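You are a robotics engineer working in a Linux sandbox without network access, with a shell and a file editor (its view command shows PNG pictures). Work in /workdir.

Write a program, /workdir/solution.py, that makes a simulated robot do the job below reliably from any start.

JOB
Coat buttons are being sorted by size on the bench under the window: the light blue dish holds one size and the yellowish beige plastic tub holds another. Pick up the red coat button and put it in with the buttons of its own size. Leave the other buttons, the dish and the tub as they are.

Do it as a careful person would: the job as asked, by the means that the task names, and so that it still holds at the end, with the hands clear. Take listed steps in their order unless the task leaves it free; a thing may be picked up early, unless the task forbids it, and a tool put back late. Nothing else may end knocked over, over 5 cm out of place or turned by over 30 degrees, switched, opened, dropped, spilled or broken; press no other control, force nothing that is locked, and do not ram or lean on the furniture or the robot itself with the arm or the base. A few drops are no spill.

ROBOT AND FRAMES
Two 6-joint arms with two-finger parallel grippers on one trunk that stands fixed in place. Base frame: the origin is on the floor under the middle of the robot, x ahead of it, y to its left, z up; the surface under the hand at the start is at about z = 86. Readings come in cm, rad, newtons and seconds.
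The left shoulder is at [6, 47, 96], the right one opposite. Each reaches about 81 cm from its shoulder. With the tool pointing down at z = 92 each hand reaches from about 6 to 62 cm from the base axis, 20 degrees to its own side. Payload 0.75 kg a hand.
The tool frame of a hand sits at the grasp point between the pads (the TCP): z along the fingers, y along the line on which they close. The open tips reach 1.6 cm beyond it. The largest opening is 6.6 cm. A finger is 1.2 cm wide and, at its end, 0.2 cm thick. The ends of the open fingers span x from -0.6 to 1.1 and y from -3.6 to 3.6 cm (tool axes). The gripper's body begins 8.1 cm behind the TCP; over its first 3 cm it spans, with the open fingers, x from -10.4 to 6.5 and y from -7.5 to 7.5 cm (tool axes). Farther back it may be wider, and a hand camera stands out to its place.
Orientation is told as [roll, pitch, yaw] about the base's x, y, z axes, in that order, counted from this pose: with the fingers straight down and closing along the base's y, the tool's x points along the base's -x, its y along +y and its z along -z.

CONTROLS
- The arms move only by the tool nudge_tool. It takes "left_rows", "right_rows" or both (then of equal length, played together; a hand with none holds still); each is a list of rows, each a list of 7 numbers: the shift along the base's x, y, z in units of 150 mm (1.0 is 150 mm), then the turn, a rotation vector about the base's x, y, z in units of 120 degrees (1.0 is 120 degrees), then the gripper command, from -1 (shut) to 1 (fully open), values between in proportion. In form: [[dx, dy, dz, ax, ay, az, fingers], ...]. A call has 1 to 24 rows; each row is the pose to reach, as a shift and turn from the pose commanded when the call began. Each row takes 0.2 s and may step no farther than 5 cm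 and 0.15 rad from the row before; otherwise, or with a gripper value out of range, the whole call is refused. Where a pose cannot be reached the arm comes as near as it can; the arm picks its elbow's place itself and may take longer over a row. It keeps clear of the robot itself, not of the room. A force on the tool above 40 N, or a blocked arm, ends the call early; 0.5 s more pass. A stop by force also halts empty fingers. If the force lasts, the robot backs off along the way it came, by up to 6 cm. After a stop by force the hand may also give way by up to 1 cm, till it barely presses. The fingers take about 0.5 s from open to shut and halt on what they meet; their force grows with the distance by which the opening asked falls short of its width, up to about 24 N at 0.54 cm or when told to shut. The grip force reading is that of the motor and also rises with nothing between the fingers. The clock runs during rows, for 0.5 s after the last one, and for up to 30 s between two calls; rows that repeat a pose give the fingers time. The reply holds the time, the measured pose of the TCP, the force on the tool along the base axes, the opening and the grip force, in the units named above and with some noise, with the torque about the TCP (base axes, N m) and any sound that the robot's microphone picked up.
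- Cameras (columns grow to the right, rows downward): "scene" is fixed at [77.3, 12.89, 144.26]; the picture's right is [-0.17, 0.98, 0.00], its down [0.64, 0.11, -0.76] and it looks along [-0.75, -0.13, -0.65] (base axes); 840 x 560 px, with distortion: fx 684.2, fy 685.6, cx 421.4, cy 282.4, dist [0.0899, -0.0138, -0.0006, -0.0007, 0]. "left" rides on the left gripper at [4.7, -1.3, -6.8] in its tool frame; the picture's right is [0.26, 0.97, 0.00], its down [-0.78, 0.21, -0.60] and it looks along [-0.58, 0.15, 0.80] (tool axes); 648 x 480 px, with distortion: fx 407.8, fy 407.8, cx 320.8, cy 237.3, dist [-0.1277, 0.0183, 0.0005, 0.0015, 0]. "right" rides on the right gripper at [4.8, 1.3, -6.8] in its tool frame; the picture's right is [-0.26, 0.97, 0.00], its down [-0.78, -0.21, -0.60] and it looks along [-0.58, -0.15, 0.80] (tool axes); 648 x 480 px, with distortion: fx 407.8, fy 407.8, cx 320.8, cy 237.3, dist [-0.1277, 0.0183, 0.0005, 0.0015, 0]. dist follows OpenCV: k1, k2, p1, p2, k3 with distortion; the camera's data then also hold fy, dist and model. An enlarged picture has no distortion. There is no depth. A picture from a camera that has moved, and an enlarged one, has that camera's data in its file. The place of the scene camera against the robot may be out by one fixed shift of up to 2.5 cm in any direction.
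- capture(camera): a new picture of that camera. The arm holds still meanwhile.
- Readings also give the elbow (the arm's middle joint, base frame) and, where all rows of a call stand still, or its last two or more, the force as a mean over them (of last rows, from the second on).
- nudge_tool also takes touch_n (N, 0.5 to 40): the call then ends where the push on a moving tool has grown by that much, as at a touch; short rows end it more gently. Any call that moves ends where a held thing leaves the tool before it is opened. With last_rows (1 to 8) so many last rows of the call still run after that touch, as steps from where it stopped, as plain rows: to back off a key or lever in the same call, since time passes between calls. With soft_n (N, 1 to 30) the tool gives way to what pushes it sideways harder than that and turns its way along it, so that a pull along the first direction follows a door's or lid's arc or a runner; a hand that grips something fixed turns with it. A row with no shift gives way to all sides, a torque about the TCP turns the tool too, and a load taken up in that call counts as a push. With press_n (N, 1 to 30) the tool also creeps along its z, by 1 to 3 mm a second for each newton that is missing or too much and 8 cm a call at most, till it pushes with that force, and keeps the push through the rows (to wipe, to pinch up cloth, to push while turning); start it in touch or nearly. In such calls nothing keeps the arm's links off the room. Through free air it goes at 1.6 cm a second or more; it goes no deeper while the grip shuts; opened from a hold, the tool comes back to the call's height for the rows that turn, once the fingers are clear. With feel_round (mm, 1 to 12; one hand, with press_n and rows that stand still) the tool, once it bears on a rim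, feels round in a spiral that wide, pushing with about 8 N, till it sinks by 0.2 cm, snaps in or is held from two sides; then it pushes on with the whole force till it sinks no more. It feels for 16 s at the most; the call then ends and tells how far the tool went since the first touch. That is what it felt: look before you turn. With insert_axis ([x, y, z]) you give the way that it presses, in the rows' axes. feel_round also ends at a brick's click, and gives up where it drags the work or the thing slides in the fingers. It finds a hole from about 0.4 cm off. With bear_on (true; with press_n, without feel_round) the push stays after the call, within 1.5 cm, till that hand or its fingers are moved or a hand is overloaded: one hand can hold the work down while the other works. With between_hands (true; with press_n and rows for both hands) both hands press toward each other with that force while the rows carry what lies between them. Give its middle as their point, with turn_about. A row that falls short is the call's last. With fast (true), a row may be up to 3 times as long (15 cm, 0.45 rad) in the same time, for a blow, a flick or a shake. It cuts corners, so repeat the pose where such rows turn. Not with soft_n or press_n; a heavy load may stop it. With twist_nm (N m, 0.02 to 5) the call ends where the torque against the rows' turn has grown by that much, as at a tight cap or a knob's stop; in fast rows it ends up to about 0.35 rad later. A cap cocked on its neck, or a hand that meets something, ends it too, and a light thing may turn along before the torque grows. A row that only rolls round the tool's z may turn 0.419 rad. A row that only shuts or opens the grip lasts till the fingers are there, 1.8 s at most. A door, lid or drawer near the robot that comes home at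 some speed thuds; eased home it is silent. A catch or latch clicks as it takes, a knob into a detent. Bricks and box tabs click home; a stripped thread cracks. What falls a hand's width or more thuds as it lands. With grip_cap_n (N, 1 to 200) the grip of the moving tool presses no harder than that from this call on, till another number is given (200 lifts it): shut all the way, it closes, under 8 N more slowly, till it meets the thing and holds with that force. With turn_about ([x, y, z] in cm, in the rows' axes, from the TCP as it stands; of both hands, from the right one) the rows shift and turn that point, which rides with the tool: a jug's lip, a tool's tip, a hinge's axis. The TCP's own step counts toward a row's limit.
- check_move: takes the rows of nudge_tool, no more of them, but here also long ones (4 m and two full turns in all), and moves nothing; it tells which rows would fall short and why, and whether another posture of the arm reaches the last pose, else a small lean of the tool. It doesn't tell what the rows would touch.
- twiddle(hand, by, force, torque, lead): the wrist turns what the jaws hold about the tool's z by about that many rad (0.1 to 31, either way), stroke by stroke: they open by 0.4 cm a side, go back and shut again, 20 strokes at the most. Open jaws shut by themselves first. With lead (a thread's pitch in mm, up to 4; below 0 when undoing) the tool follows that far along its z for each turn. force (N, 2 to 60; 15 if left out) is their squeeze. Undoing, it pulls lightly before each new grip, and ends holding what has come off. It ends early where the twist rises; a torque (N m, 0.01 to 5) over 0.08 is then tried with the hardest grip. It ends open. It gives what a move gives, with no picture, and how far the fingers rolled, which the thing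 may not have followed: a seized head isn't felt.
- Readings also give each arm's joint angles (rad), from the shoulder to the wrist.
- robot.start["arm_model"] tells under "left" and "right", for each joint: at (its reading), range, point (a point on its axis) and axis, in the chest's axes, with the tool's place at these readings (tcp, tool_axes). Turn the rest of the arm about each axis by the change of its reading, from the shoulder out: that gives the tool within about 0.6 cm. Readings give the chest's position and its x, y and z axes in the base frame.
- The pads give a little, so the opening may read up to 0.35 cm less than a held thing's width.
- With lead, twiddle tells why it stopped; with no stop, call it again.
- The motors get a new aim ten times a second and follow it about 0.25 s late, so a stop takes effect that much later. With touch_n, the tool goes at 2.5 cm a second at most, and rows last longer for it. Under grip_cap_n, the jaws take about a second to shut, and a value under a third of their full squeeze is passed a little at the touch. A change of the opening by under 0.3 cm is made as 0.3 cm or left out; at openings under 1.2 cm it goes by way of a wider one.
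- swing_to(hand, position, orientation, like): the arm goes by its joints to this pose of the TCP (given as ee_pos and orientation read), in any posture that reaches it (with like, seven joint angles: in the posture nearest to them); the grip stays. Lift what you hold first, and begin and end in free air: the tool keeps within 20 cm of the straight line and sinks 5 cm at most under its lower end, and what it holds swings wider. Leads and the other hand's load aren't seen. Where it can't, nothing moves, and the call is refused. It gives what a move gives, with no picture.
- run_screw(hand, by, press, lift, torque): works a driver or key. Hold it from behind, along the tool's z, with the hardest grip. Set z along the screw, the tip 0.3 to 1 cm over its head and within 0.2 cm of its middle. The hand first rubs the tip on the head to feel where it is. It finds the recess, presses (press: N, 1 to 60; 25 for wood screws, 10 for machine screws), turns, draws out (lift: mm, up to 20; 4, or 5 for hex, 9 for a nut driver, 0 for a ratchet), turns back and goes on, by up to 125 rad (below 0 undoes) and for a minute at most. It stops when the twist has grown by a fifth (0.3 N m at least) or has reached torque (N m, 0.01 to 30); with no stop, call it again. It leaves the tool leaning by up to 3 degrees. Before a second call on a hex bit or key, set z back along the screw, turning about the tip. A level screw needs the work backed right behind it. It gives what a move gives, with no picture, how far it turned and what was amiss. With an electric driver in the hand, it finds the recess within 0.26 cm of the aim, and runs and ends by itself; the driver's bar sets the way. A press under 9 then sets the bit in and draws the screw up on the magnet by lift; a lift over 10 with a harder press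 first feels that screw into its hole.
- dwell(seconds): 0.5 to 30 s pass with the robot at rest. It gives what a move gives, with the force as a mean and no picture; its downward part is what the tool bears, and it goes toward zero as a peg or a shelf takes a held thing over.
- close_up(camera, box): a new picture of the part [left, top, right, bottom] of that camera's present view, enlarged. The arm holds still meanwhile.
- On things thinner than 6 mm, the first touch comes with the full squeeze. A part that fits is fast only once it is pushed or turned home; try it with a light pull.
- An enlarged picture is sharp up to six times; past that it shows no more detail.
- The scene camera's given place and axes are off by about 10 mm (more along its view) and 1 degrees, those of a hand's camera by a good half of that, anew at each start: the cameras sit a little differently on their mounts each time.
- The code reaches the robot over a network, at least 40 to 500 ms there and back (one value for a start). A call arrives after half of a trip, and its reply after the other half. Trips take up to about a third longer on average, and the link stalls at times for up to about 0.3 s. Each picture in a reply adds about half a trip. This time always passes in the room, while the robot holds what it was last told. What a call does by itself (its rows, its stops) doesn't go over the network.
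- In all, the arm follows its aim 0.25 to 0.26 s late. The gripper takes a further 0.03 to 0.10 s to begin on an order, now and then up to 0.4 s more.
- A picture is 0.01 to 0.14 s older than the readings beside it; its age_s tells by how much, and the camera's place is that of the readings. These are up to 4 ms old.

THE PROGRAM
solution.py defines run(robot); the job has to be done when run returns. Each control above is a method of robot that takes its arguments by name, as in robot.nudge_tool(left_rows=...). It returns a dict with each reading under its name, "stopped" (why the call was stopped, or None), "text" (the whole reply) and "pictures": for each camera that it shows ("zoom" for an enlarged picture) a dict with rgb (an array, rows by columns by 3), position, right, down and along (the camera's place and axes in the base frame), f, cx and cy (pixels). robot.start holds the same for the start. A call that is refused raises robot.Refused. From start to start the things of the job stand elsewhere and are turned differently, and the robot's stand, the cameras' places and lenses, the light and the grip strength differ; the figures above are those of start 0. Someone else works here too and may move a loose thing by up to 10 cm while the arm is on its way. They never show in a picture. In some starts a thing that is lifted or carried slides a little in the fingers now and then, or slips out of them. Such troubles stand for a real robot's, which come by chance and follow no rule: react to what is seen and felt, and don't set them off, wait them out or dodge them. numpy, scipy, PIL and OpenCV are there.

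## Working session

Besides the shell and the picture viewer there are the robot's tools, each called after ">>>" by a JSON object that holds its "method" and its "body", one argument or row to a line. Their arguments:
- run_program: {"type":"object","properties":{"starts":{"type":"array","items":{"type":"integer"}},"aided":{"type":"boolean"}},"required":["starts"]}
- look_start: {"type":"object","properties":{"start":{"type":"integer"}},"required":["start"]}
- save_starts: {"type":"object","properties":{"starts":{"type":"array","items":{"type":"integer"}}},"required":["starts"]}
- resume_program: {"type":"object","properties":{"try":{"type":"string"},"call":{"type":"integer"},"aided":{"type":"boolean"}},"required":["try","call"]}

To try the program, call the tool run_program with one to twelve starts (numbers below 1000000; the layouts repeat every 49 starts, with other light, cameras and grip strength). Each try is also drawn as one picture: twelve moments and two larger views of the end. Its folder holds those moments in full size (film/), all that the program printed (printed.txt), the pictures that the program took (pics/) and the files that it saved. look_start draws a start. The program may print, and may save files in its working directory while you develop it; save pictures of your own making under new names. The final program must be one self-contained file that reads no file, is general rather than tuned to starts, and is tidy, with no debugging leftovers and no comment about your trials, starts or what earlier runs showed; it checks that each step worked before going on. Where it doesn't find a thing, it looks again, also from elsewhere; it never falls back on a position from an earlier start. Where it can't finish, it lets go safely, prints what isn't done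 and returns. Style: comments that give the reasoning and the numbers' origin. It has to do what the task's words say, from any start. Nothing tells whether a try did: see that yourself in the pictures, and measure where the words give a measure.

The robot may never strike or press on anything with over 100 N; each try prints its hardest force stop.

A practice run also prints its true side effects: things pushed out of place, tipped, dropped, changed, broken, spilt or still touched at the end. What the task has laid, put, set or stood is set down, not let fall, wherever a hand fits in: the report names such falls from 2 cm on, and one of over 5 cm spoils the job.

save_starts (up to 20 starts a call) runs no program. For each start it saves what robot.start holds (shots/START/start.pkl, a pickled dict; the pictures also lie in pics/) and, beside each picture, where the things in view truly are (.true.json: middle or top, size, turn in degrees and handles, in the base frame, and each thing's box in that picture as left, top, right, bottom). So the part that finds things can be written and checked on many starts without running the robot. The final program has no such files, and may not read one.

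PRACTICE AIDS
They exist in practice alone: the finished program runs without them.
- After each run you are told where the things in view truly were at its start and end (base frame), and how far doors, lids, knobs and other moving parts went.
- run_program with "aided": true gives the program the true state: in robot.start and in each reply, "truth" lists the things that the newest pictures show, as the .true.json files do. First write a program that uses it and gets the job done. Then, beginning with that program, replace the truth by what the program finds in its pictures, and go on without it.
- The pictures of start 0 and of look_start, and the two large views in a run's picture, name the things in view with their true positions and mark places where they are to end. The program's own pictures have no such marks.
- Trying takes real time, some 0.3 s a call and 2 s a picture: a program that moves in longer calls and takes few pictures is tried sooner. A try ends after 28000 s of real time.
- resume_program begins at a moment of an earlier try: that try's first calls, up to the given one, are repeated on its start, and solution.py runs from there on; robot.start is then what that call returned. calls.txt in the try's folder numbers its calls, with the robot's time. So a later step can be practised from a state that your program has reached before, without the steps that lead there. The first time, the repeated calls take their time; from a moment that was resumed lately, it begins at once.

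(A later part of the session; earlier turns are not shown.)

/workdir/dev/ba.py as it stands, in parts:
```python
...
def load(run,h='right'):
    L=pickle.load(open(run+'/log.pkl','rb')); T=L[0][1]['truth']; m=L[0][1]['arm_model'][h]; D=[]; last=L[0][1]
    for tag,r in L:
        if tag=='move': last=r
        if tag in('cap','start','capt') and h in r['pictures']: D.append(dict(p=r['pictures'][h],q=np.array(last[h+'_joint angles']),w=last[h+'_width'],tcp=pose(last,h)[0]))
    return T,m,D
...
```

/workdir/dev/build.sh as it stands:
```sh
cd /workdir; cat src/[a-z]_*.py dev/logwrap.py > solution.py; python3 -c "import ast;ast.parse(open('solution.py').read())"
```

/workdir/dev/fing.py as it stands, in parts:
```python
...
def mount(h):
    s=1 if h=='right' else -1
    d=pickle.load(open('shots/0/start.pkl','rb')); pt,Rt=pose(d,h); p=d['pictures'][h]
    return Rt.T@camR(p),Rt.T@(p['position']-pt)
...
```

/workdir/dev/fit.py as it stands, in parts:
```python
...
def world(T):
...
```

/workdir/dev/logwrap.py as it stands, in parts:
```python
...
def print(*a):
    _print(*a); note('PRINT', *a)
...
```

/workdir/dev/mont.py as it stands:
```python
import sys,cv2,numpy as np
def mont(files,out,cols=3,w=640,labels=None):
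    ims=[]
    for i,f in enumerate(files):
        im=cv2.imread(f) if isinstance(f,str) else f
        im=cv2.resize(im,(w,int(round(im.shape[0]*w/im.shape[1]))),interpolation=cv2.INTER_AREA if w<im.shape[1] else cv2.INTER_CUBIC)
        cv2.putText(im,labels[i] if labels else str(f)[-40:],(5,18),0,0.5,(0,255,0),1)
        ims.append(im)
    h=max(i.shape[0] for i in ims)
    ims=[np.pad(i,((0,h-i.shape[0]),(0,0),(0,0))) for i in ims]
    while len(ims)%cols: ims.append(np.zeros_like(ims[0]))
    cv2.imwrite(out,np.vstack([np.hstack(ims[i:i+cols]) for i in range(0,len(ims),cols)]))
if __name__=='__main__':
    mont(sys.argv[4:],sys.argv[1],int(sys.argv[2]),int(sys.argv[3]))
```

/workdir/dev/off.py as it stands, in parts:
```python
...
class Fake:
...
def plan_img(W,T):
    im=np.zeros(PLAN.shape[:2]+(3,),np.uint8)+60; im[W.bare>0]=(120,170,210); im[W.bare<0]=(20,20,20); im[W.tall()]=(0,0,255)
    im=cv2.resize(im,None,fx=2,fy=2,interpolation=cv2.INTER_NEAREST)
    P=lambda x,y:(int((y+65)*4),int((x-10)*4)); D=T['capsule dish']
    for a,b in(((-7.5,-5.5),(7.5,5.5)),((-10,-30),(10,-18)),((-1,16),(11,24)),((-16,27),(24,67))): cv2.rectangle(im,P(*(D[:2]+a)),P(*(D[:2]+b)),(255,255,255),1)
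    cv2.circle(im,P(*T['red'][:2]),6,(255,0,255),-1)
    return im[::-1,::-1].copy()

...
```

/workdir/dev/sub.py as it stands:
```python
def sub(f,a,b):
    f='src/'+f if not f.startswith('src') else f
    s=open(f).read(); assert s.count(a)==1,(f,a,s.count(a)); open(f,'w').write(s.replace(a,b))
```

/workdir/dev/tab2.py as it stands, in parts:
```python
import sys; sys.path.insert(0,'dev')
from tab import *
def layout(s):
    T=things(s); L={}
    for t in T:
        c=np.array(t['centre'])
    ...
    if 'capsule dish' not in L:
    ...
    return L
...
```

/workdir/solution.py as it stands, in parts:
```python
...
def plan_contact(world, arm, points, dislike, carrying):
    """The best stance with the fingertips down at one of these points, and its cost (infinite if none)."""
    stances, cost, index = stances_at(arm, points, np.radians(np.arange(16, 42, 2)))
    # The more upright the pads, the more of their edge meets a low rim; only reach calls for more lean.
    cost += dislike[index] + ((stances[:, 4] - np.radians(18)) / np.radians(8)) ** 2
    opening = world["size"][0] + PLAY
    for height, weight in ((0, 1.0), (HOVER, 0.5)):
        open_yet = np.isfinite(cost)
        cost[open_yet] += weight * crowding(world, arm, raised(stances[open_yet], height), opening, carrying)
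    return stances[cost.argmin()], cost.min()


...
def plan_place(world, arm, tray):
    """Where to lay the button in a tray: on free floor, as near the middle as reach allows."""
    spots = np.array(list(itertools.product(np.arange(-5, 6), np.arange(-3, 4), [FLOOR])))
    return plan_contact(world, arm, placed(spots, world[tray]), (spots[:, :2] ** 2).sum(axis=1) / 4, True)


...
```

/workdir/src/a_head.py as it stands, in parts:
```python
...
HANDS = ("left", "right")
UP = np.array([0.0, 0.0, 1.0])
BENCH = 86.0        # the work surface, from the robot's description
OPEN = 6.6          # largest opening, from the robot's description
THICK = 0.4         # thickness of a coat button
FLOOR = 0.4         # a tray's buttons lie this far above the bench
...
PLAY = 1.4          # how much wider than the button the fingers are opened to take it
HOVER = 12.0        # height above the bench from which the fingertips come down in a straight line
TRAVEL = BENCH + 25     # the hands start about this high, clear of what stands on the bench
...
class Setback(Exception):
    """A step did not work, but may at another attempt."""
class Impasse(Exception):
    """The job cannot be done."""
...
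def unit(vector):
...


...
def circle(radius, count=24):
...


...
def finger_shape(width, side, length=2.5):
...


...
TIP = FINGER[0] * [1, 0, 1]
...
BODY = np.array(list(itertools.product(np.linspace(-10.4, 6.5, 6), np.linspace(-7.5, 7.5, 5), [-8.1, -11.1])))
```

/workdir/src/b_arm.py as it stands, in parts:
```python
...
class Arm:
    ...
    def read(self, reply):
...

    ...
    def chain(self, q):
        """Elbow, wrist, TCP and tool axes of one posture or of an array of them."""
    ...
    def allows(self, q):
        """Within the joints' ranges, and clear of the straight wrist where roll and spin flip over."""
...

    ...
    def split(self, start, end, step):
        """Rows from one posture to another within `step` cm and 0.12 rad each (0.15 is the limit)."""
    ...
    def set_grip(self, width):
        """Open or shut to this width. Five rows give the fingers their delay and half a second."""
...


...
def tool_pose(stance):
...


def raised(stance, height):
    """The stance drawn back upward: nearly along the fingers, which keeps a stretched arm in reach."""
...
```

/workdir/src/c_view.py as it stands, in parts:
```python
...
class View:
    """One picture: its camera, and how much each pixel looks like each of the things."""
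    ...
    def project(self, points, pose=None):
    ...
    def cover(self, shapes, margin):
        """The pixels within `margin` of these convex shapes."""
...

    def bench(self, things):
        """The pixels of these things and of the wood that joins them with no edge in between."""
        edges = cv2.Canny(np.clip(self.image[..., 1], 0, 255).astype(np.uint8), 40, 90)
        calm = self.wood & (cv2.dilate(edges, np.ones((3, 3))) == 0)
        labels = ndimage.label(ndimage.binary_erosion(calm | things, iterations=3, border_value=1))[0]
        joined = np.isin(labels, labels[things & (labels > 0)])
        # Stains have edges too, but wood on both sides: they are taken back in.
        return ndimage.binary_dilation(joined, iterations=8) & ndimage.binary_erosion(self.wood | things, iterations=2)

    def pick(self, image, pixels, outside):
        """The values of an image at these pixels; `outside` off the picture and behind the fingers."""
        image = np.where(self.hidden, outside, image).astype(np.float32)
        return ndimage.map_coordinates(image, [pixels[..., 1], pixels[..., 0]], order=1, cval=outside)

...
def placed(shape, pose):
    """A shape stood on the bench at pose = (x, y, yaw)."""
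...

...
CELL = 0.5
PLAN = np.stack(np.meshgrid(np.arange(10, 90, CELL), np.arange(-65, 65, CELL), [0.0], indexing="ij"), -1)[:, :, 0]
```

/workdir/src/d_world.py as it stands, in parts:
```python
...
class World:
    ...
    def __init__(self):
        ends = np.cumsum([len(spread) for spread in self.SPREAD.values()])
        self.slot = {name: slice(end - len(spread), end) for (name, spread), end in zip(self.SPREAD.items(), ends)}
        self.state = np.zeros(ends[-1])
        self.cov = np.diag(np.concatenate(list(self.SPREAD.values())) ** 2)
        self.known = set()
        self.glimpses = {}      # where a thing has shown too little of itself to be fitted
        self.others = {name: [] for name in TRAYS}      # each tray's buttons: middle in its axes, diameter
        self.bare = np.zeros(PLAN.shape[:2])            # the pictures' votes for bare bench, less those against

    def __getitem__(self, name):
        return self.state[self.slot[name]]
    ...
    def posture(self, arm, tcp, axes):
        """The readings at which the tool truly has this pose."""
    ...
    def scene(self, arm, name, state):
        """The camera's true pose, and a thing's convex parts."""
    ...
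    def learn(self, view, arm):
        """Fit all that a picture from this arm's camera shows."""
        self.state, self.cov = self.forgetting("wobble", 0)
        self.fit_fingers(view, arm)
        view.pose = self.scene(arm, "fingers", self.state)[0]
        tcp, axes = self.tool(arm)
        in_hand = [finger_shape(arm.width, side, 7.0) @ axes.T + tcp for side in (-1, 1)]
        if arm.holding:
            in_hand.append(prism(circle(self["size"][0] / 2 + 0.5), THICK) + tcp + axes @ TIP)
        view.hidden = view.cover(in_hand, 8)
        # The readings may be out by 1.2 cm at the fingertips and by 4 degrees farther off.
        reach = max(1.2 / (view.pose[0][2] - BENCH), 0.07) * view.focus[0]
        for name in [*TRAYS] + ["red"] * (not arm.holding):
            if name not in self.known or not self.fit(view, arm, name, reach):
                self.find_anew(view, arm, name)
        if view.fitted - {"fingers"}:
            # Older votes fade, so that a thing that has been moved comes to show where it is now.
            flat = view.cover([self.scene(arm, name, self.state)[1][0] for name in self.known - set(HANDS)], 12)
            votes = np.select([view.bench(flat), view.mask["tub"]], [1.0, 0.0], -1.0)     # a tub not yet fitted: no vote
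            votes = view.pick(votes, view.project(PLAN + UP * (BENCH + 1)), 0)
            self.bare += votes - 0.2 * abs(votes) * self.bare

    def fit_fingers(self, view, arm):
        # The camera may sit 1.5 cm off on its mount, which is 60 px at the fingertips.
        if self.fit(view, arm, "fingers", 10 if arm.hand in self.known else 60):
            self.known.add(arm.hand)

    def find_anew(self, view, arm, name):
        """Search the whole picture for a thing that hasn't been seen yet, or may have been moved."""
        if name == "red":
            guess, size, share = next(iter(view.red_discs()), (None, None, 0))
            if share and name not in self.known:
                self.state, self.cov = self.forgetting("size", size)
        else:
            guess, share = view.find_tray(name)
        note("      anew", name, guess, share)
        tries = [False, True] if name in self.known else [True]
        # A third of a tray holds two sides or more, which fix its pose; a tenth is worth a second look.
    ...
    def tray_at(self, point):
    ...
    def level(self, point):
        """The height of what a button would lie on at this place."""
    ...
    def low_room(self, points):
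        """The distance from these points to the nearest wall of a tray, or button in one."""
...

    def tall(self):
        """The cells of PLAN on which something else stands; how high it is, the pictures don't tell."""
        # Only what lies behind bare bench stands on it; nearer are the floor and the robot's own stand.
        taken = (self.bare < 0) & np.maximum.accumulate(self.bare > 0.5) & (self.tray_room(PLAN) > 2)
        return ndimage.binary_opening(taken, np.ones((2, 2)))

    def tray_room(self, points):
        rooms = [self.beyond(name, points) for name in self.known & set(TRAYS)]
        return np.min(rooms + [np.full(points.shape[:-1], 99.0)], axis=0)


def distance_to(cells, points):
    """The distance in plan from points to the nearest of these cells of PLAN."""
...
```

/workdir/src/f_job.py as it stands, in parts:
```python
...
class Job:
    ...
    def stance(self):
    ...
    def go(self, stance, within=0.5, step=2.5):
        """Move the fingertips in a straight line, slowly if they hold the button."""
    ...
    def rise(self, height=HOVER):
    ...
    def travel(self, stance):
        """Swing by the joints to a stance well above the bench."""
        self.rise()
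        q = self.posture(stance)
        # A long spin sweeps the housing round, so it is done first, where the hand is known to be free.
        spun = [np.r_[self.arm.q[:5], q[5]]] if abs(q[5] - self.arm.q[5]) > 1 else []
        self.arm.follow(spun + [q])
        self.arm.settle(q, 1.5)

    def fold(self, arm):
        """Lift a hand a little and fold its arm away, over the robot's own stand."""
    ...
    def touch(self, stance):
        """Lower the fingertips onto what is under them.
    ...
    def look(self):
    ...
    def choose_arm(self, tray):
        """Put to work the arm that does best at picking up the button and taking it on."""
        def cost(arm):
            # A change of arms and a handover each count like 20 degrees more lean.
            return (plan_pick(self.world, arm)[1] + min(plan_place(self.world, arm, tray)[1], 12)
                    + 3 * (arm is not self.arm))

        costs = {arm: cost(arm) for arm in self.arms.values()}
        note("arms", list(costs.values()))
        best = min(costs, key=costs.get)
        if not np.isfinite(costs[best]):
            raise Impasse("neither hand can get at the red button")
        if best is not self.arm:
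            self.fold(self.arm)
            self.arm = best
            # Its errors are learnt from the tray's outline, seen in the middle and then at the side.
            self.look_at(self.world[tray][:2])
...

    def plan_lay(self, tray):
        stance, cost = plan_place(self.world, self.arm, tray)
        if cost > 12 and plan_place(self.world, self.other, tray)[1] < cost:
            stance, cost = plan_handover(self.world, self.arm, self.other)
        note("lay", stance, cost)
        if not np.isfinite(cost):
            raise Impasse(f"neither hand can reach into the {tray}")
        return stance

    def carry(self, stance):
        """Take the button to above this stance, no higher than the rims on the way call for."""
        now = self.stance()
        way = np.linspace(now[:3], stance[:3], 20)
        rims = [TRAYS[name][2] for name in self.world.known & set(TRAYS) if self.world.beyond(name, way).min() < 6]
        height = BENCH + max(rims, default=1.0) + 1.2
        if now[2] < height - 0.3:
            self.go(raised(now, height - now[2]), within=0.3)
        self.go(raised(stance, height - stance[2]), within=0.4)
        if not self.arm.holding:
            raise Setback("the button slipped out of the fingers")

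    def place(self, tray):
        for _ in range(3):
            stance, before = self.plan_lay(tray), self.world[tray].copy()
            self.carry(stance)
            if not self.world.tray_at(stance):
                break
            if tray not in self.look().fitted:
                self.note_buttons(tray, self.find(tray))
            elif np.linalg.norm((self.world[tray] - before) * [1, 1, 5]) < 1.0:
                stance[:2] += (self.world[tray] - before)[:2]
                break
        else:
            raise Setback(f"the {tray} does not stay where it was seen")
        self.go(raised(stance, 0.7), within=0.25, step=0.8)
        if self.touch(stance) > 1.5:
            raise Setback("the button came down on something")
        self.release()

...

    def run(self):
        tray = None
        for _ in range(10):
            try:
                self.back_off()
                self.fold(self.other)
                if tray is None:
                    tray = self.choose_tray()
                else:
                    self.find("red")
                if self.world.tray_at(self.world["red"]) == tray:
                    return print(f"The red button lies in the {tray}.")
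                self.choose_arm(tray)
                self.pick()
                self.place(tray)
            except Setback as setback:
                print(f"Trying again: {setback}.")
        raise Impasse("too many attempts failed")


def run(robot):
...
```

View /workdir/dev/m1.png

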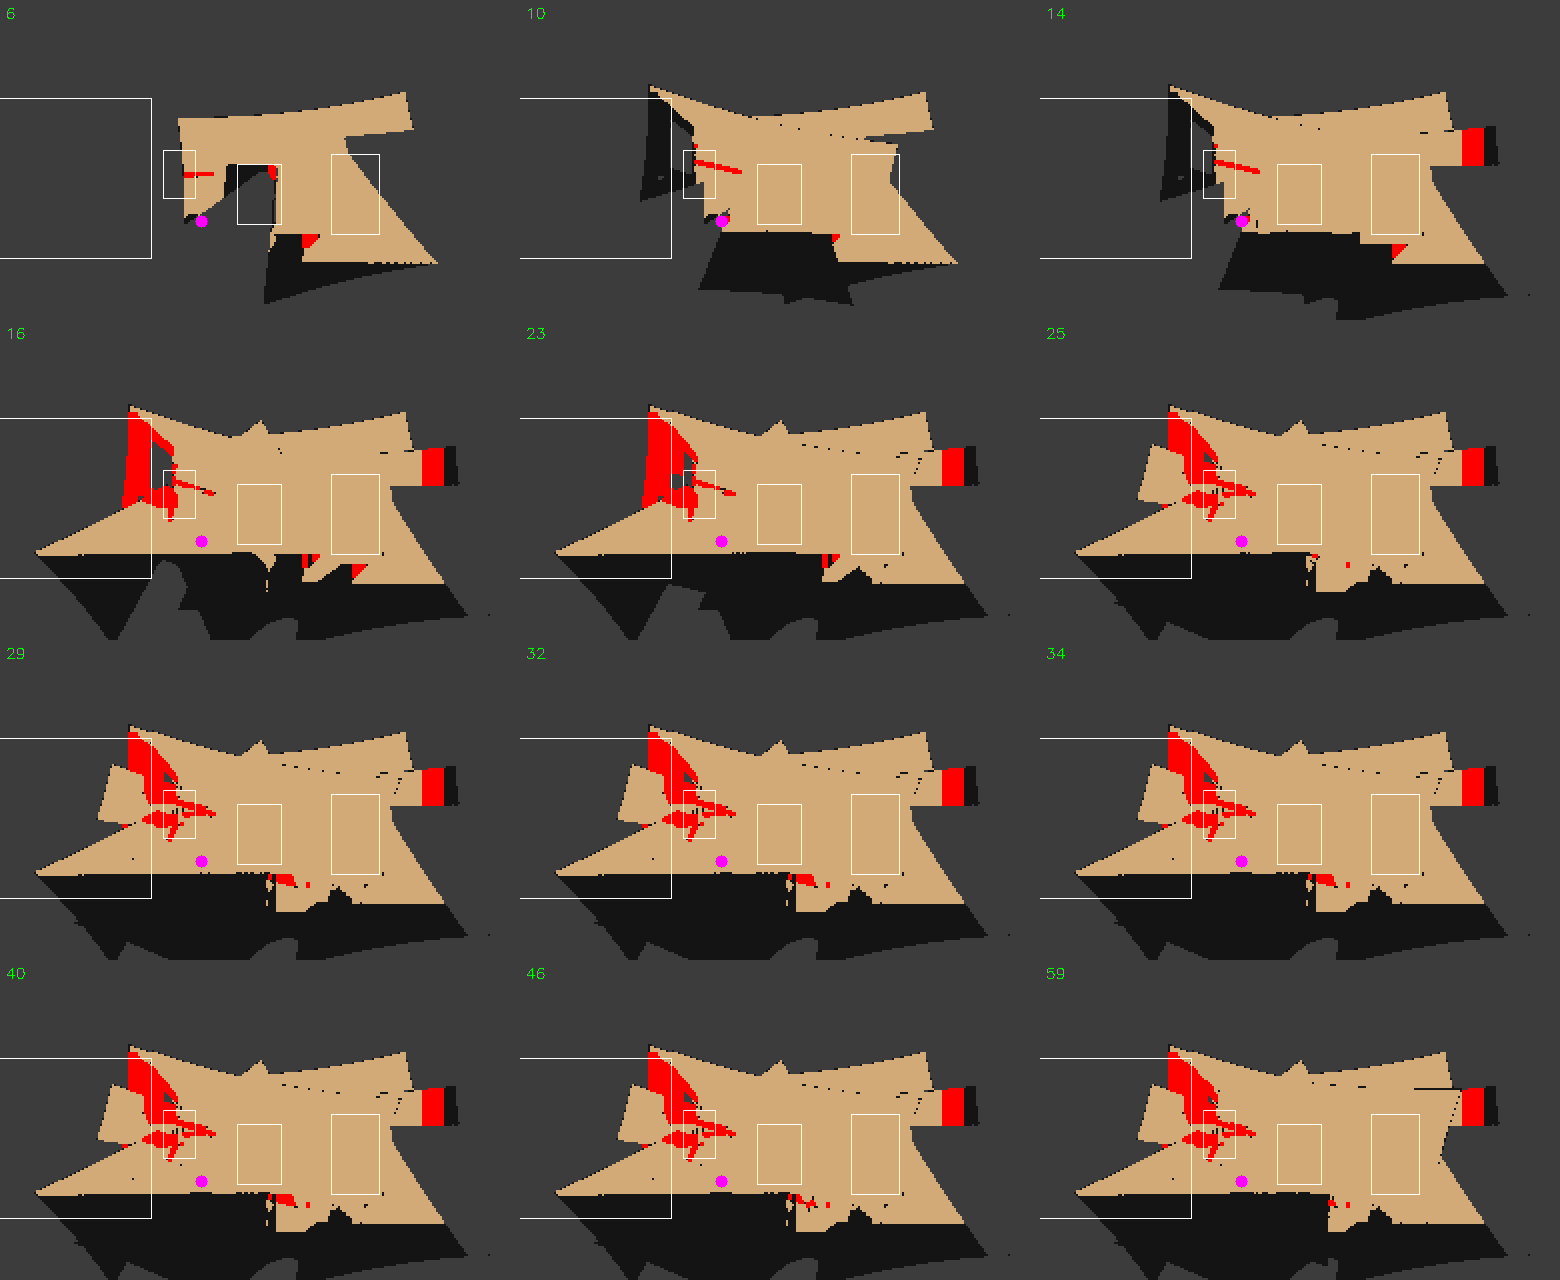

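```bash
cd /workdir; python3 - <<'E'
exec(open('dev/sub.py').read())
s=open('src/c_view.py').read()
a=s.index('    def bench(self, things):'); b=s.index('    def pick(self')
s=s[:a]+'''    def calm(self):
        """The pixels of wood with no edge within half a cell of PLAN, as seen from travelling height."""
        edges = cv2.Canny(np.clip(self.image[..., 1], 0, 255).astype(np.uint8), 40, 90)
        return self.wood & (cv2.dilate(edges, np.ones((9, 9))) == 0)

'''+s[b:]
open('src/c_view.py','w').write(s)
s=open('src/d_world.py').read()
a=s.index('        if view.fitted - {"fingers"}:'); b=s.index('    def fit_fingers')
s=s[:a]+'''        if view.fitted - {"fingers"}:
            self.survey(view, arm)

    def survey(self, view, arm):
        """Let a picture vote on where the bench is bare, and on where its front edge runs."""
        things = self.known - set(HANDS)
        low = view.cover([self.scene(arm, name, self.state)[1][0] for name in things], 12)
        for name in {"dish", "red"} - things:
            low |= ndimage.binary_dilation(view.mask[name], iterations=6)
        pixels = view.project(PLAN + UP * (BENCH + 0.5))
        # Widening all else by 2 px keeps thin legs on the plan. Older votes fade, so that a thing that
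        # has been moved comes to show where it is now.
        votes = view.pick(np.where(ndimage.binary_erosion(view.wood | low, iterations=2, border_value=1), 1, -1), pixels, 0)
        self.bare += votes - 0.2 * abs(votes) * self.bare
        # The floor is of wood too. Level with a thing there is bench, and it goes on to the first edge.
        start = int((max(self[name][0] for name in things) - PLAN[0, 0, 0]) / CELL)
        calm = view.pick(view.calm() & ~low, pixels, np.nan)[start::-1]
        ends = (calm > 0.5).argmin(axis=0)
        seen = (ends > 0) & np.isfinite(calm[ends, np.arange(len(ends))])
        np.add.at(self.front, start - ends[seen], 1)

'''+s[b:]
a=s.index('    def tall(self):'); b=s.index('    def tray_room')
s=s[:a]+'''    def on_bench(self):
        """The cells of PLAN behind the bench's front edge: the row with most votes before the nearest thing."""
        nearest = min(self[name][0] for name in self.known - set(HANDS)) if self.known - set(HANDS) else 99
        votes = ndimage.uniform_filter1d(self.front, 3) * (PLAN[:, 0, 0] < nearest)
        return PLAN[..., 0] > (PLAN[votes.argmax(), 0, 0] + 1 if votes.max() > 3 else nearest)

    def tall(self):
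        """The cells of PLAN on which something else stands; how high it is, the pictures don't tell."""
        return ndimage.binary_opening((self.bare < 0) & self.on_bench() & (self.tray_room(PLAN) > 2), np.ones((2, 2)))

'''+s[b:]
open('src/d_world.py','w').write(s)
sub('d_world.py','''less those against
''','''less those against
        self.front = np.zeros(len(PLAN))                # their votes for each row of PLAN as its front edge
''')
E
python3 - <<'E'
s=open('/workdir/dev/off.py').read()
s=s.replace("im[W.tall()]=(0,0,255)","im[~W.on_bench()]//=2; im[W.tall()]=(0,0,255)")
open('/workdir/dev/off.py','w').write(s)
E
cat > dev/t16.py <<'E'
exec(open('dev/off.py').read())
def note(*a): pass
ims=[];lab=[]
for r in sys.argv[1:]:
    L=pickle.load(open(r+'/log.pkl','rb')); s=int(r.split('start')[1]); T=layout(s if s==64 else s%49)
    J=Job(Fake(L[0][2])); W=J.world; e=[]
    for name,kw,rep in L:
        if name=='nudge_tool':
            a=J.arms[list(kw)[0][:-5]]; a.read(rep); a.grip=(list(kw.values())[0][-1][6]+1)/2*OPEN
        if name=='capture':
            h=kw['camera']; v=View(rep['pictures'][h]); W.learn(v,J.arms[h]); e.append(float(PLAN[...,0][W.on_bench()].min(initial=99)))
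            if len(e)==4: break
    print(r,e,T['red'][0],W.front.max())
    ims.append(plan_img(W,T)); lab.append(str(s))
mont(ims,'dev/m1.png',4,400,lab)
E
python3 dev/t16.py runs/00[789]* runs/010*
```

```text
runs/007_start12 [22.5, 22.5, 23.0, 23.0] 27.3 23.0
runs/008_start25 [34.0, 34.0, 34.0, 34.0] 34.5 33.0
runs/008_start3 [23.5, 24.0, 24.0, 24.0] 36.1 15.0
runs/008_start33 [29.0, 29.0, 29.0, 29.0] 31.2 36.0
runs/008_start36 [99.0, 56.0, 34.5, 34.5] 45.2 13.0
runs/008_start5 [21.5, 22.0, 22.0, 22.0] 24.4 22.0
runs/008_start6 [33.0, 33.0, 33.0, 33.0] 35.7 30.0
runs/008_start64 [99.0, 66.0, 67.5, 33.5] 56.5 10.0
runs/009_start6 [34.5, 34.0, 34.0, 34.0] 35.7 26.0
runs/010_start25 [32.0, 33.0, 33.0, 33.0] 34.5 47.0
```

View /workdir/dev/m1.png

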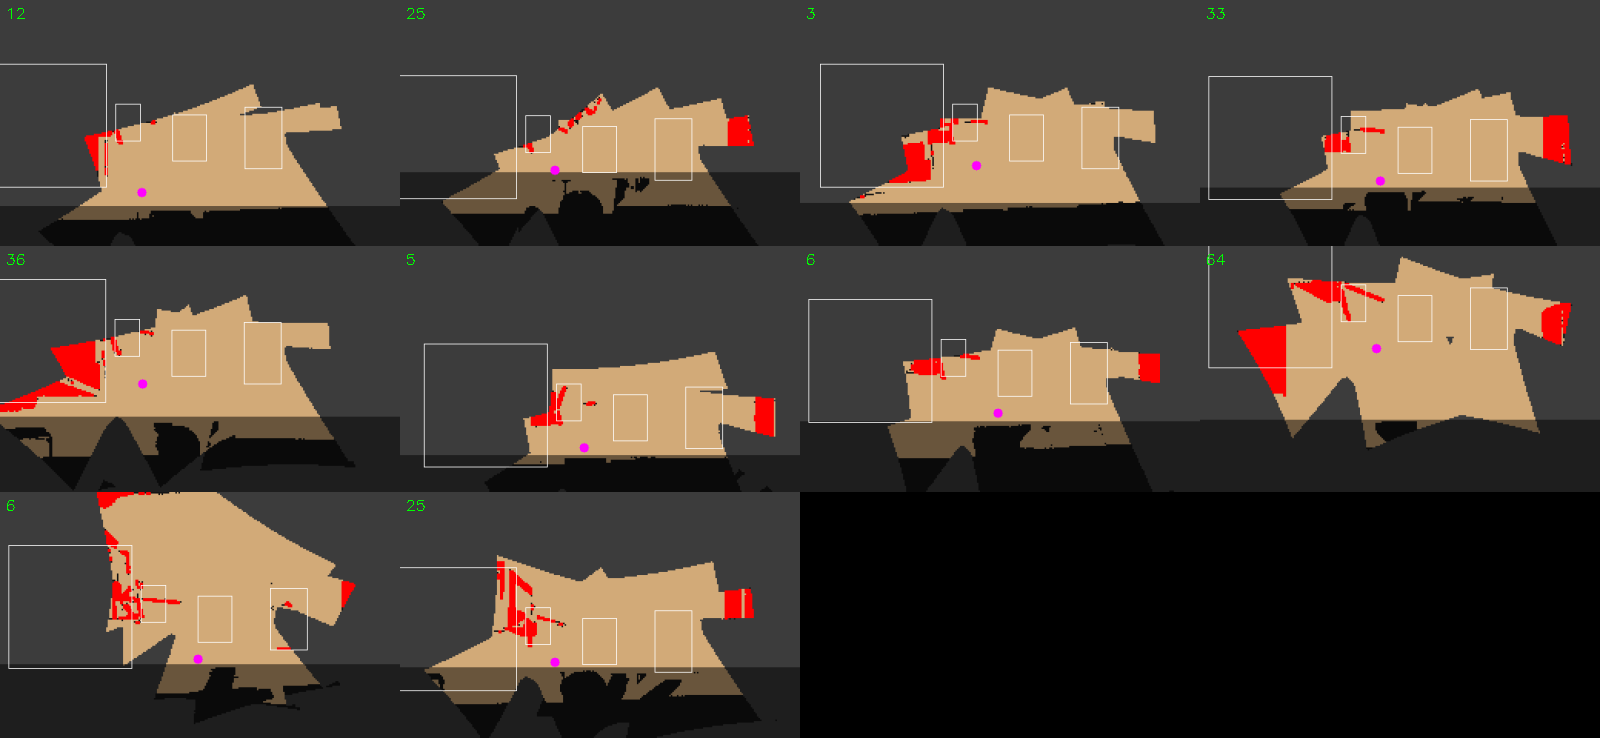

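```bash
cd /workdir; cat > src/e_plan.py <<'E'
# ---------------------------------------------------------------------------------------------
# Choosing stances

def stances_at(arm, points, leans):
    """All headings and these leans at these points, how little each is liked, and its point's index.

    A heading straight out from the shoulder would put the spin at the end of its range. Turned 0.3 rad
    toward straight ahead, the hand trails back to the bench's front edge, where nothing stands.
    """
    offsets = np.r_[-0.8:-0.1:0.15, 0.2:1.2:0.1]
    index, offset, lean = (grid.ravel() for grid in np.meshgrid(np.arange(len(points)), offsets, leans))
    out = points[index] - arm.shoulder
    stances = np.c_[points[index], np.arctan2(out[:, 1], out[:, 0]) + arm.side * offset, lean]
    return stances, ((offset - 0.3) / 0.3) ** 2, index


def in_place(stances, shape):
    """A shape in tool axes, as it lies at each of these stances."""
    tcp, axes = tool_pose(stances)
    return tcp[:, None] + shape @ np.swapaxes(axes, 1, 2)


def crowding(world, arm, stances, berth=8.0):
    """A penalty for each stance that has housing or forearm near a tall thing; infinite if out of reach.

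    Only a tall thing's foot is on the plan, so the berth allows for what stands out higher up.
    """
    q = world.posture(arm, *tool_pose(stances))
    elbow, wrist = arm.chain(q)[:2]
    taken = world.tall()
    # The forearm is about 3 cm thick round its axis.
    room = np.minimum(distance_to(taken, in_place(stances, BODY)).min(axis=1),
                      distance_to(taken, np.linspace(wrist, elbow, 6, axis=1)).min(axis=1) - 3)
    return np.where(arm.allows(q), (np.maximum(berth - room, 0) / 1.5) ** 2, np.inf)


def tightness(world, stances, carrying):
    """A penalty for each stance that comes within 1 cm of a tray or its buttons; infinite if it touches."""
    opening = world["size"][0] + PLAY
    fingers = [finger_shape(opening, side, length)[4:] for side in (-1, 1) for length in (0, 1, 2, 3, 4.5, 6, 8)]
    parts = [in_place(stances, BODY), in_place(stances, np.vstack(fingers))]
    if carrying:
        parts.append(stances[:, None, :3] + np.c_[circle(world["size"][0] / 2, 8), np.zeros(8)])
    # The housing needs 0.6 cm more over the bench: 3 degrees of error in the lean lower it so much.
    room = np.minimum(world.low_room(np.hstack(parts)).min(axis=1), parts[0][..., 2].min(axis=1) - BENCH - 0.6)
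    return np.where(room > 0.1, (np.maximum(1 - room, 0) / 0.25) ** 2, np.inf)


def plan_view(world, arm, point):
    """A stance at travelling height that shows this point on the bench between the fingertips, or None."""
    stances, cost, _ = stances_at(arm, np.array([[*point, BENCH]]), np.radians(np.arange(28, 61, 2)))
    sight = tool_pose(stances)[1] @ (TIP + [0.5, 0, 0] - arm.mount[0])
    lowest = np.minimum(in_place(stances, BODY)[..., 2].min(axis=1), BENCH)     # leaning far, it is the housing
    stances[:, :3] += sight * ((TRAVEL - lowest) / sight[:, 2])[:, None]
    # Looking outward, toward the window, brings glare. This high up, only the tallest things are in the way.
    cost += ((stances[:, 4] - np.radians(28)) / np.radians(10)) ** 2 + crowding(world, arm, stances, berth=4.0)
    return stances[cost.argmin()] if np.isfinite(cost.min()) else None


def plan_contact(world, arm, points, dislike, origin=None):
    """The best stance with the fingertips down at one of these points, and its cost (infinite if none).

    With `origin`, the hand comes carrying the button from that stance.
    """
    stances, cost, index = stances_at(arm, points, np.radians(np.arange(16, 42, 2)))
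    # The more upright the pads, the more of their edge meets a low rim; only reach calls for more lean.
    cost += dislike[index] + ((stances[:, 4] - np.radians(18)) / np.radians(8)) ** 2
    way = [stances, raised(stances, HOVER)]
    if origin is not None:
        way += [raised(origin + part * (stances - origin), 4.0) for part in (1 / 3, 2 / 3)]
        spins = [world.posture(arm, *tool_pose(stance))[..., 5] for stance in (origin, stances)]
        cost[spins[0] * spins[1] < 0] = np.inf      # the spin's other end is a whole turn of the hand away
    left = np.isfinite(cost)
    cost[left] += 1.5 * np.max([crowding(world, arm, stage[left]) for stage in way], axis=0)
    left = np.isfinite(cost)
    cost[left] += tightness(world, stances[left], origin is not None)
    return stances[cost.argmin()], cost.min()


def plan_pick(world, arm):
    return plan_contact(world, arm, np.array([[*world["red"], world.level(world["red"])]]), np.zeros(1))


def plan_place(world, arm, tray, origin):
    """Where to lay the button in a tray: on free floor, as near the middle as reach allows."""
    spots = np.array(list(itertools.product(np.arange(-5, 6), np.arange(-3, 4), [FLOOR])))
    return plan_contact(world, arm, placed(spots, world[tray]), (spots[:, :2] ** 2).sum(axis=1) / 4, origin)


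def plan_set_down(world, arm, taker, origin):
    """Where to lay the button on open bench, in easy reach of the arm that is to take it from there."""
    spots = PLAN[::4, ::4].reshape(-1, 3) + UP * BENCH
    room = np.minimum(distance_to((world.bare <= 0) | ~world.on_bench(), spots), world.tray_room(spots))
    # At 66 cm from its shoulder an arm needs no more than the lean it likes best.
    dislike = (np.maximum(np.linalg.norm((spots - taker.shoulder)[:, :2], axis=1) - 66, 0) ** 2
               + np.maximum(7 - room, 0) ** 2 + np.linalg.norm(spots - origin[:3], axis=1) / 5)
    dislike[room < 3.5] = np.inf        # the button's radius and the fingers beside it
    best = np.argsort(dislike)[:20]
    return plan_contact(world, arm, spots[best], dislike[best], origin)


E
cat dev/t12.py
```

```text
# planners on the logged surveys
exec(open('dev/off.py').read())
note=print
ims=[]
for r in sorted(glob.glob('runs/00[78]*')):
    L=pickle.load(open(r+'/log.pkl','rb')); s=int(r.split('start')[1]); T=layout(s)
    J=Job(Fake(L[0][2])); W=J.world; arm=J.arm
    for name,kw,rep in L:
        if name=='nudge_tool': arm.read(rep)
        if name=='capture':
            v=View(rep['pictures']['right']); W.learn(v,arm)
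            for n in TRAYS:
                if n in v.fitted: J.note_buttons(n,v)
    f=lambda p:'%s %.0f/%.0f c%.1f'%(np.round(p[0][:2]-W['dish'][:2],1),*np.degrees(p[0][3:]),p[1])
    t=time.time(); print(s,[round(float(d[1]),2) for d in v.red_discs()],{k:[round(float(d),2) for _,d in o] for k,o in W.others.items()})
    for h,a in J.arms.items():
        pv=plan_view(W,a,W['red'])
        print('   ',h,'pick',f(plan_pick(W,a)),'place',f(plan_place(W,a,'dish')),'hand',f(plan_handover(W,a,J.arms['right'])),'view',pv)
    print('   ',round(time.time()-t,1))
```

```bash
cd /workdir; python3 - <<'E'
exec(open('dev/sub.py').read())
s=open('src/e_plan.py').read().rstrip('\n')+'''


def plan_delivery(world, arm, other, tray, origin):
    """Where to lay the button, and the cost: in the tray, or else where the other arm can take it on."""
    direct = plan_place(world, arm, tray, origin)
    if direct[1] < HANDOVER:
        return direct
    stance, cost = plan_set_down(world, arm, other, origin)
    taking, more = plan_contact(world, other, stance[None, :3], np.zeros(1))
    relay = stance, cost + HANDOVER + more + plan_place(world, other, tray, taking)[1]
    return min(direct, relay, key=lambda plan: plan[1])


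'''
s=s.replace('''# Choosing stances

''','''# Choosing stances

# Costs are sums of squares, with 8 degrees more lean as the unit. On that scale a change of arms is
# worth 14 degrees, and a second pick-up by the other hand 23.
CHANGE, HANDOVER = 3.0, 8.0


''')
open('src/e_plan.py','w').write(s)
sub('f_job.py','''        def cost(arm):
            # A change of arms and a handover each count like 20 degrees more lean.
            return (plan_pick(self.world, arm)[1] + min(plan_place(self.world, arm, tray)[1], 12)
                    + 3 * (arm is not self.arm))

        costs = {arm: cost(arm) for arm in self.arms.values()}
        note("arms", list(costs.values()))
        best = min(costs, key=costs.get)
        if not np.isfinite(costs[best]):
            raise Impasse("neither hand can get at the red button")
        if best is not self.arm:
            self.fold(self.arm)
            self.arm = best
''','''        def cost(arm, other):
            stance, picking = plan_pick(self.world, arm)
            return picking + plan_delivery(self.world, arm, other, tray, stance)[1]

        staying, changing = cost(self.arm, self.other), cost(self.other, self.arm) + CHANGE
        note("arms", staying, changing)
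        if not np.isfinite(min(staying, changing)):
            raise Setback(f"neither hand can take the red button to the {tray}")
        if changing < staying:
            self.fold(self.arm)
            self.arm = self.other
''')
s=open('src/f_job.py').read()
a=s.index('    def plan_lay'); b=s.index('    def carry')
s=s[:a]+s[b:]
a=s.index('    def place(self'); b=s.index('    def run(self)')
s=s[:a]+'''    def deliver(self, tray):
        """Carry the button to the tray, or within the other arm's reach, and lay it down."""
        world = self.world
        for _ in range(3):
            stance, cost = plan_delivery(world, self.arm, self.other, tray, self.stance())
            note("lay", stance, cost)
            if not np.isfinite(cost):
                raise Setback(f"there is no way into the {tray}")
            before = world[tray].copy()
            self.carry(stance)
            if not world.tray_at(stance):
                return self.lay(stance)
            if tray not in self.look().fitted:
                raise Setback(f"the {tray} is no longer where it was")
            # A turn of 0.2 rad moves the tray's buttons as far as a shift of 1 cm.
            if np.linalg.norm((world[tray] - before) * [1, 1, 5]) < 1.0:
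                stance[:2] += (world[tray] - before)[:2]
                return self.lay(stance)
        raise Setback(f"the {tray} does not stay where it was seen")

    def lay(self, stance):
        """Lower the button till it lies, and only then let it go."""
        self.go(raised(stance, 0.7), within=0.25, step=0.8)
        if self.touch(stance) > 1.5:
            raise Setback("the button came down on something")
        self.world["red"][:] = self.stance()[:2]
        self.arm.set_grip(self.arm.width + 0.9)

    def back_off(self):
        """Set down whatever is held, on bare bench, and draw the open hand back."""
        now = self.stance()
        if self.arm.holding and now[2] > self.world.level(now) + THICK:
            stance, cost = plan_set_down(self.world, self.arm, self.arm, now)
            if np.isfinite(cost):
                self.carry(stance)
            else:
                stance = np.r_[now[:2], self.world.level(now), now[3:]]
            self.lay(stance)
        elif self.arm.grip == 0:        # shut on the button where it lies, or on nothing
            self.arm.set_grip(self.arm.width + 0.9)
        self.rise()
        if self.arm.grip < OPEN:
            self.arm.set_grip(OPEN)

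'''+s[b:]
s=s.replace("self.place(tray)","self.deliver(tray)")
s=s.replace('''        """Swing by the joints to a stance well above the bench."""
        self.rise()
''','''        """Swing by the joints to a stance well above the bench."""
        self.rise(TRAVEL - BENCH - 6)       # the rest of the height is gained on the way
''')
open('src/f_job.py','w').write(s)
s=open('dev/t12.py').read()
a=s.index("        pv=plan_view"); b=s.index("    print('   ',round")
s=s[:a]+"""        p=plan_pick(W,a); o=[b for b in J.arms.values() if b is not a][0]
        print('   ',h,'pick',f(p),'place',f(plan_place(W,a,'dish',p[0])),'deliver',f(plan_delivery(W,a,o,'dish',p[0])))
"""+s[b:]
s=s.replace("note=print","def note(*a): pass")
open('dev/t12.py','w').write(s)
E
python3 dev/t12.py
```

```text
12 [2.93] {'dish': [2.91, 3.0], 'tub': [2.08, 2.15]}
    left pick [-17.8  15.4] -36/18 c6.6 place [ 0. -1.] -20/20 c5.9 deliver [ 0. -1.] -20/20 c5.9
    right pick [-17.8  15.4] 55/30 c2.2 place [0. 0.] 35/22 c0.6 deliver [0. 0.] 35/22 c0.6
    2.4
25 [2.93] {'dish': [2.84, 3.02], 'tub': [2.1, 2.11]}
    left pick [-6.7 14.9] 9/32 c10.7 place [-1. -2.] -37/30 c9.0 deliver [-1. -2.] -37/30 c9.0
    right pick [-6.7 14.9] 36/30 c4.5 place [0. 0.] 36/22 c0.6 deliver [0. 0.] 36/22 c0.6
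    3.4
3 [2.9] {'dish': [2.88, 3.02], 'tub': [2.16, 2.17]}
    left pick [-9.5 15.9] -6/32 c10.2 place [ 0. -1.] -20/30 c9.6 deliver [ 0. -1.] -20/30 c9.6
    right pick [-9.5 15.9] 45/26 c1.9 place [0. 0.] 34/24 c1.1 deliver [0. 0.] 34/24 c1.1
    3.2
33 [3.0] {'dish': [2.9, 3.01], 'tub': [2.13, 2.14]}
    left pick [-9.7 11.7] -40/18 c4.3 place [-0. -1.] -10/32 c11.4 deliver [-0. -1.] -10/32 c11.4
    right pick [-9.7 11.7] 41/20 c0.3 place [0. 0.] 32/24 c0.9 deliver [0. 0.] 32/24 c0.9
    3.2
36 [2.9] {'dish': [2.89, 2.87], 'tub': [2.09, 2.06]}
    left pick [-9.9 15.2] 6/28 c7.9 place [ 0. -1.] -24/22 c6.1 deliver [ 0. -1.] -24/22 c6.1
    right pick [-9.9 15.2] 105/16 cinf place [-5.  -3.1] 93/16 cinf deliver [-5.  -3.1] 93/16 cinf
    1.7
5 [2.95] {'dish': [2.9, 2.98], 'tub': [2.16, 2.17]}
    left pick [-9.8 15.1] -9/34 c11.4 place [ 0. -1.] -24/26 c8.3 deliver [ 0. -1.] -24/26 c8.3
    right pick [-9.8 15.1] 43/22 c1.2 place [0. 0.] 36/22 c0.8 deliver [0. 0.] 36/22 c0.8
    3.3
6 [2.93] {'dish': [2.89, 2.99], 'tub': [2.11, 2.18]}
    left pick [-12.9   5.5] -40/18 c0.0 place [ 0. -1.] -22/26 c7.9 deliver [ 0. -1.] -22/26 c7.9
    right pick [-12.9   5.5] 42/18 c0.0 place [0. 0.] 34/22 c0.7 deliver [0. 0.] 34/22 c0.7
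    2.1
64 [2.91] {'dish': [2.62, 2.89], 'tub': [2.12, 2.06]}
    left pick [-9.9 12.6] 2/28 c3.8 place [-5. -3.] -90/16 cinf deliver [-17.4   6.5] -29/18 c28.3
    right pick [-9.9 12.6] 92/16 cinf place [-5. -3.] 80/16 cinf deliver [-5. -3.] 80/16 cinf
    1.5
```

```bash
cd /workdir; bash dev/build.sh
```

```text
(no output)
```

>>> {"method": "run_program", "body": {
  "starts": [64]
}}

```text
start 64: the program ran to its end; ended at 186 s after 111 calls; force stops 2, the hardest at 40 N; side effects: none; picture: runs/011_start64/film.png
truly, at the start (base frame, cm): coat button middle [56.5, 7.6, 86.2], turned 5.0 degrees; capsule dish top [66.3, -5.0, 86.3], turned 0.0 degrees; camera shutter button middle [67.3, 13.0, 103.6], slid to -0.0 (shut 0.0, open 0.2); coat button middle [62.3, -5.0, 86.6], turned 0.0 degrees
truly, at the end (base frame, cm): coat button middle [63.4, -6.0, 86.9], turned -47.0 degrees; capsule dish top [64.8, -5.8, 86.3], turned 1.0 degrees; camera shutter button middle [67.3, 13.0, 103.6], slid to -0.0 (shut 0.0, open 0.2); coat button middle [60.5, -6.2, 86.6], turned 3.0 degrees; capsule dish middle [64.8, -5.8, 87.5], turned 1.0 degrees; coat button middle [68.8, -5.8, 86.6], turned 1.0 degrees; camera power switch middle [74.8, 13.0, 103.9], turned to -7.0 degrees (shut -7.0, open 7.0); camera middle [71.3, 12.0, 94.6], turned -180.0 degrees; peg tub middle [66.3, -29.0, 88.5], turned 0.0 degrees; coat button middle [70.3, -29.0, 86.6], turned 0.0 degrees; camera lens cap middle [71.6, 19.4, 99.2], turned to 0.0 degrees (shut 0.0, open 110.0)
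truly, parts that move: camera shutter button slides from 0 (shut) to 2 (open) mm: -0 at the start, -0 to -0 on the way, -0 at the end; camera power switch turns from -7 (shut) to 7 (open) degrees: -7 at the start, -7 to -7 on the way, -7 at the end; camera lens cap turns from 0 (shut) to 110 (open) degrees: 0 at the start, 0 to 0 on the way, 0 at the end; shoe dryer air dial turns from 0 (shut) to 90 (open) degrees: 0 at the start, 0 to 0 on the way, 0 at the end; shoe dryer lid turns from 0 (shut) to 80 (open) degrees: -0 at the start, -0 to -0 on the way, -0 at the end
The red button is 2.9 cm across; 2.9 cm in the dish, 2.1 cm in the tub
Trying again: the left arm stopped: stopped in row 3 (left hand): the force on the tool passed its limit at 40 N (the readings are from after the stop); the commanded pose is now the measured one.
Trying again: the left arm stopped: stopped in row 3 (left hand): the force on the tool passed its limit at 40 N (the readings are from after the stop); the commanded pose is now the measured one.
The red button lies in the dish.
```

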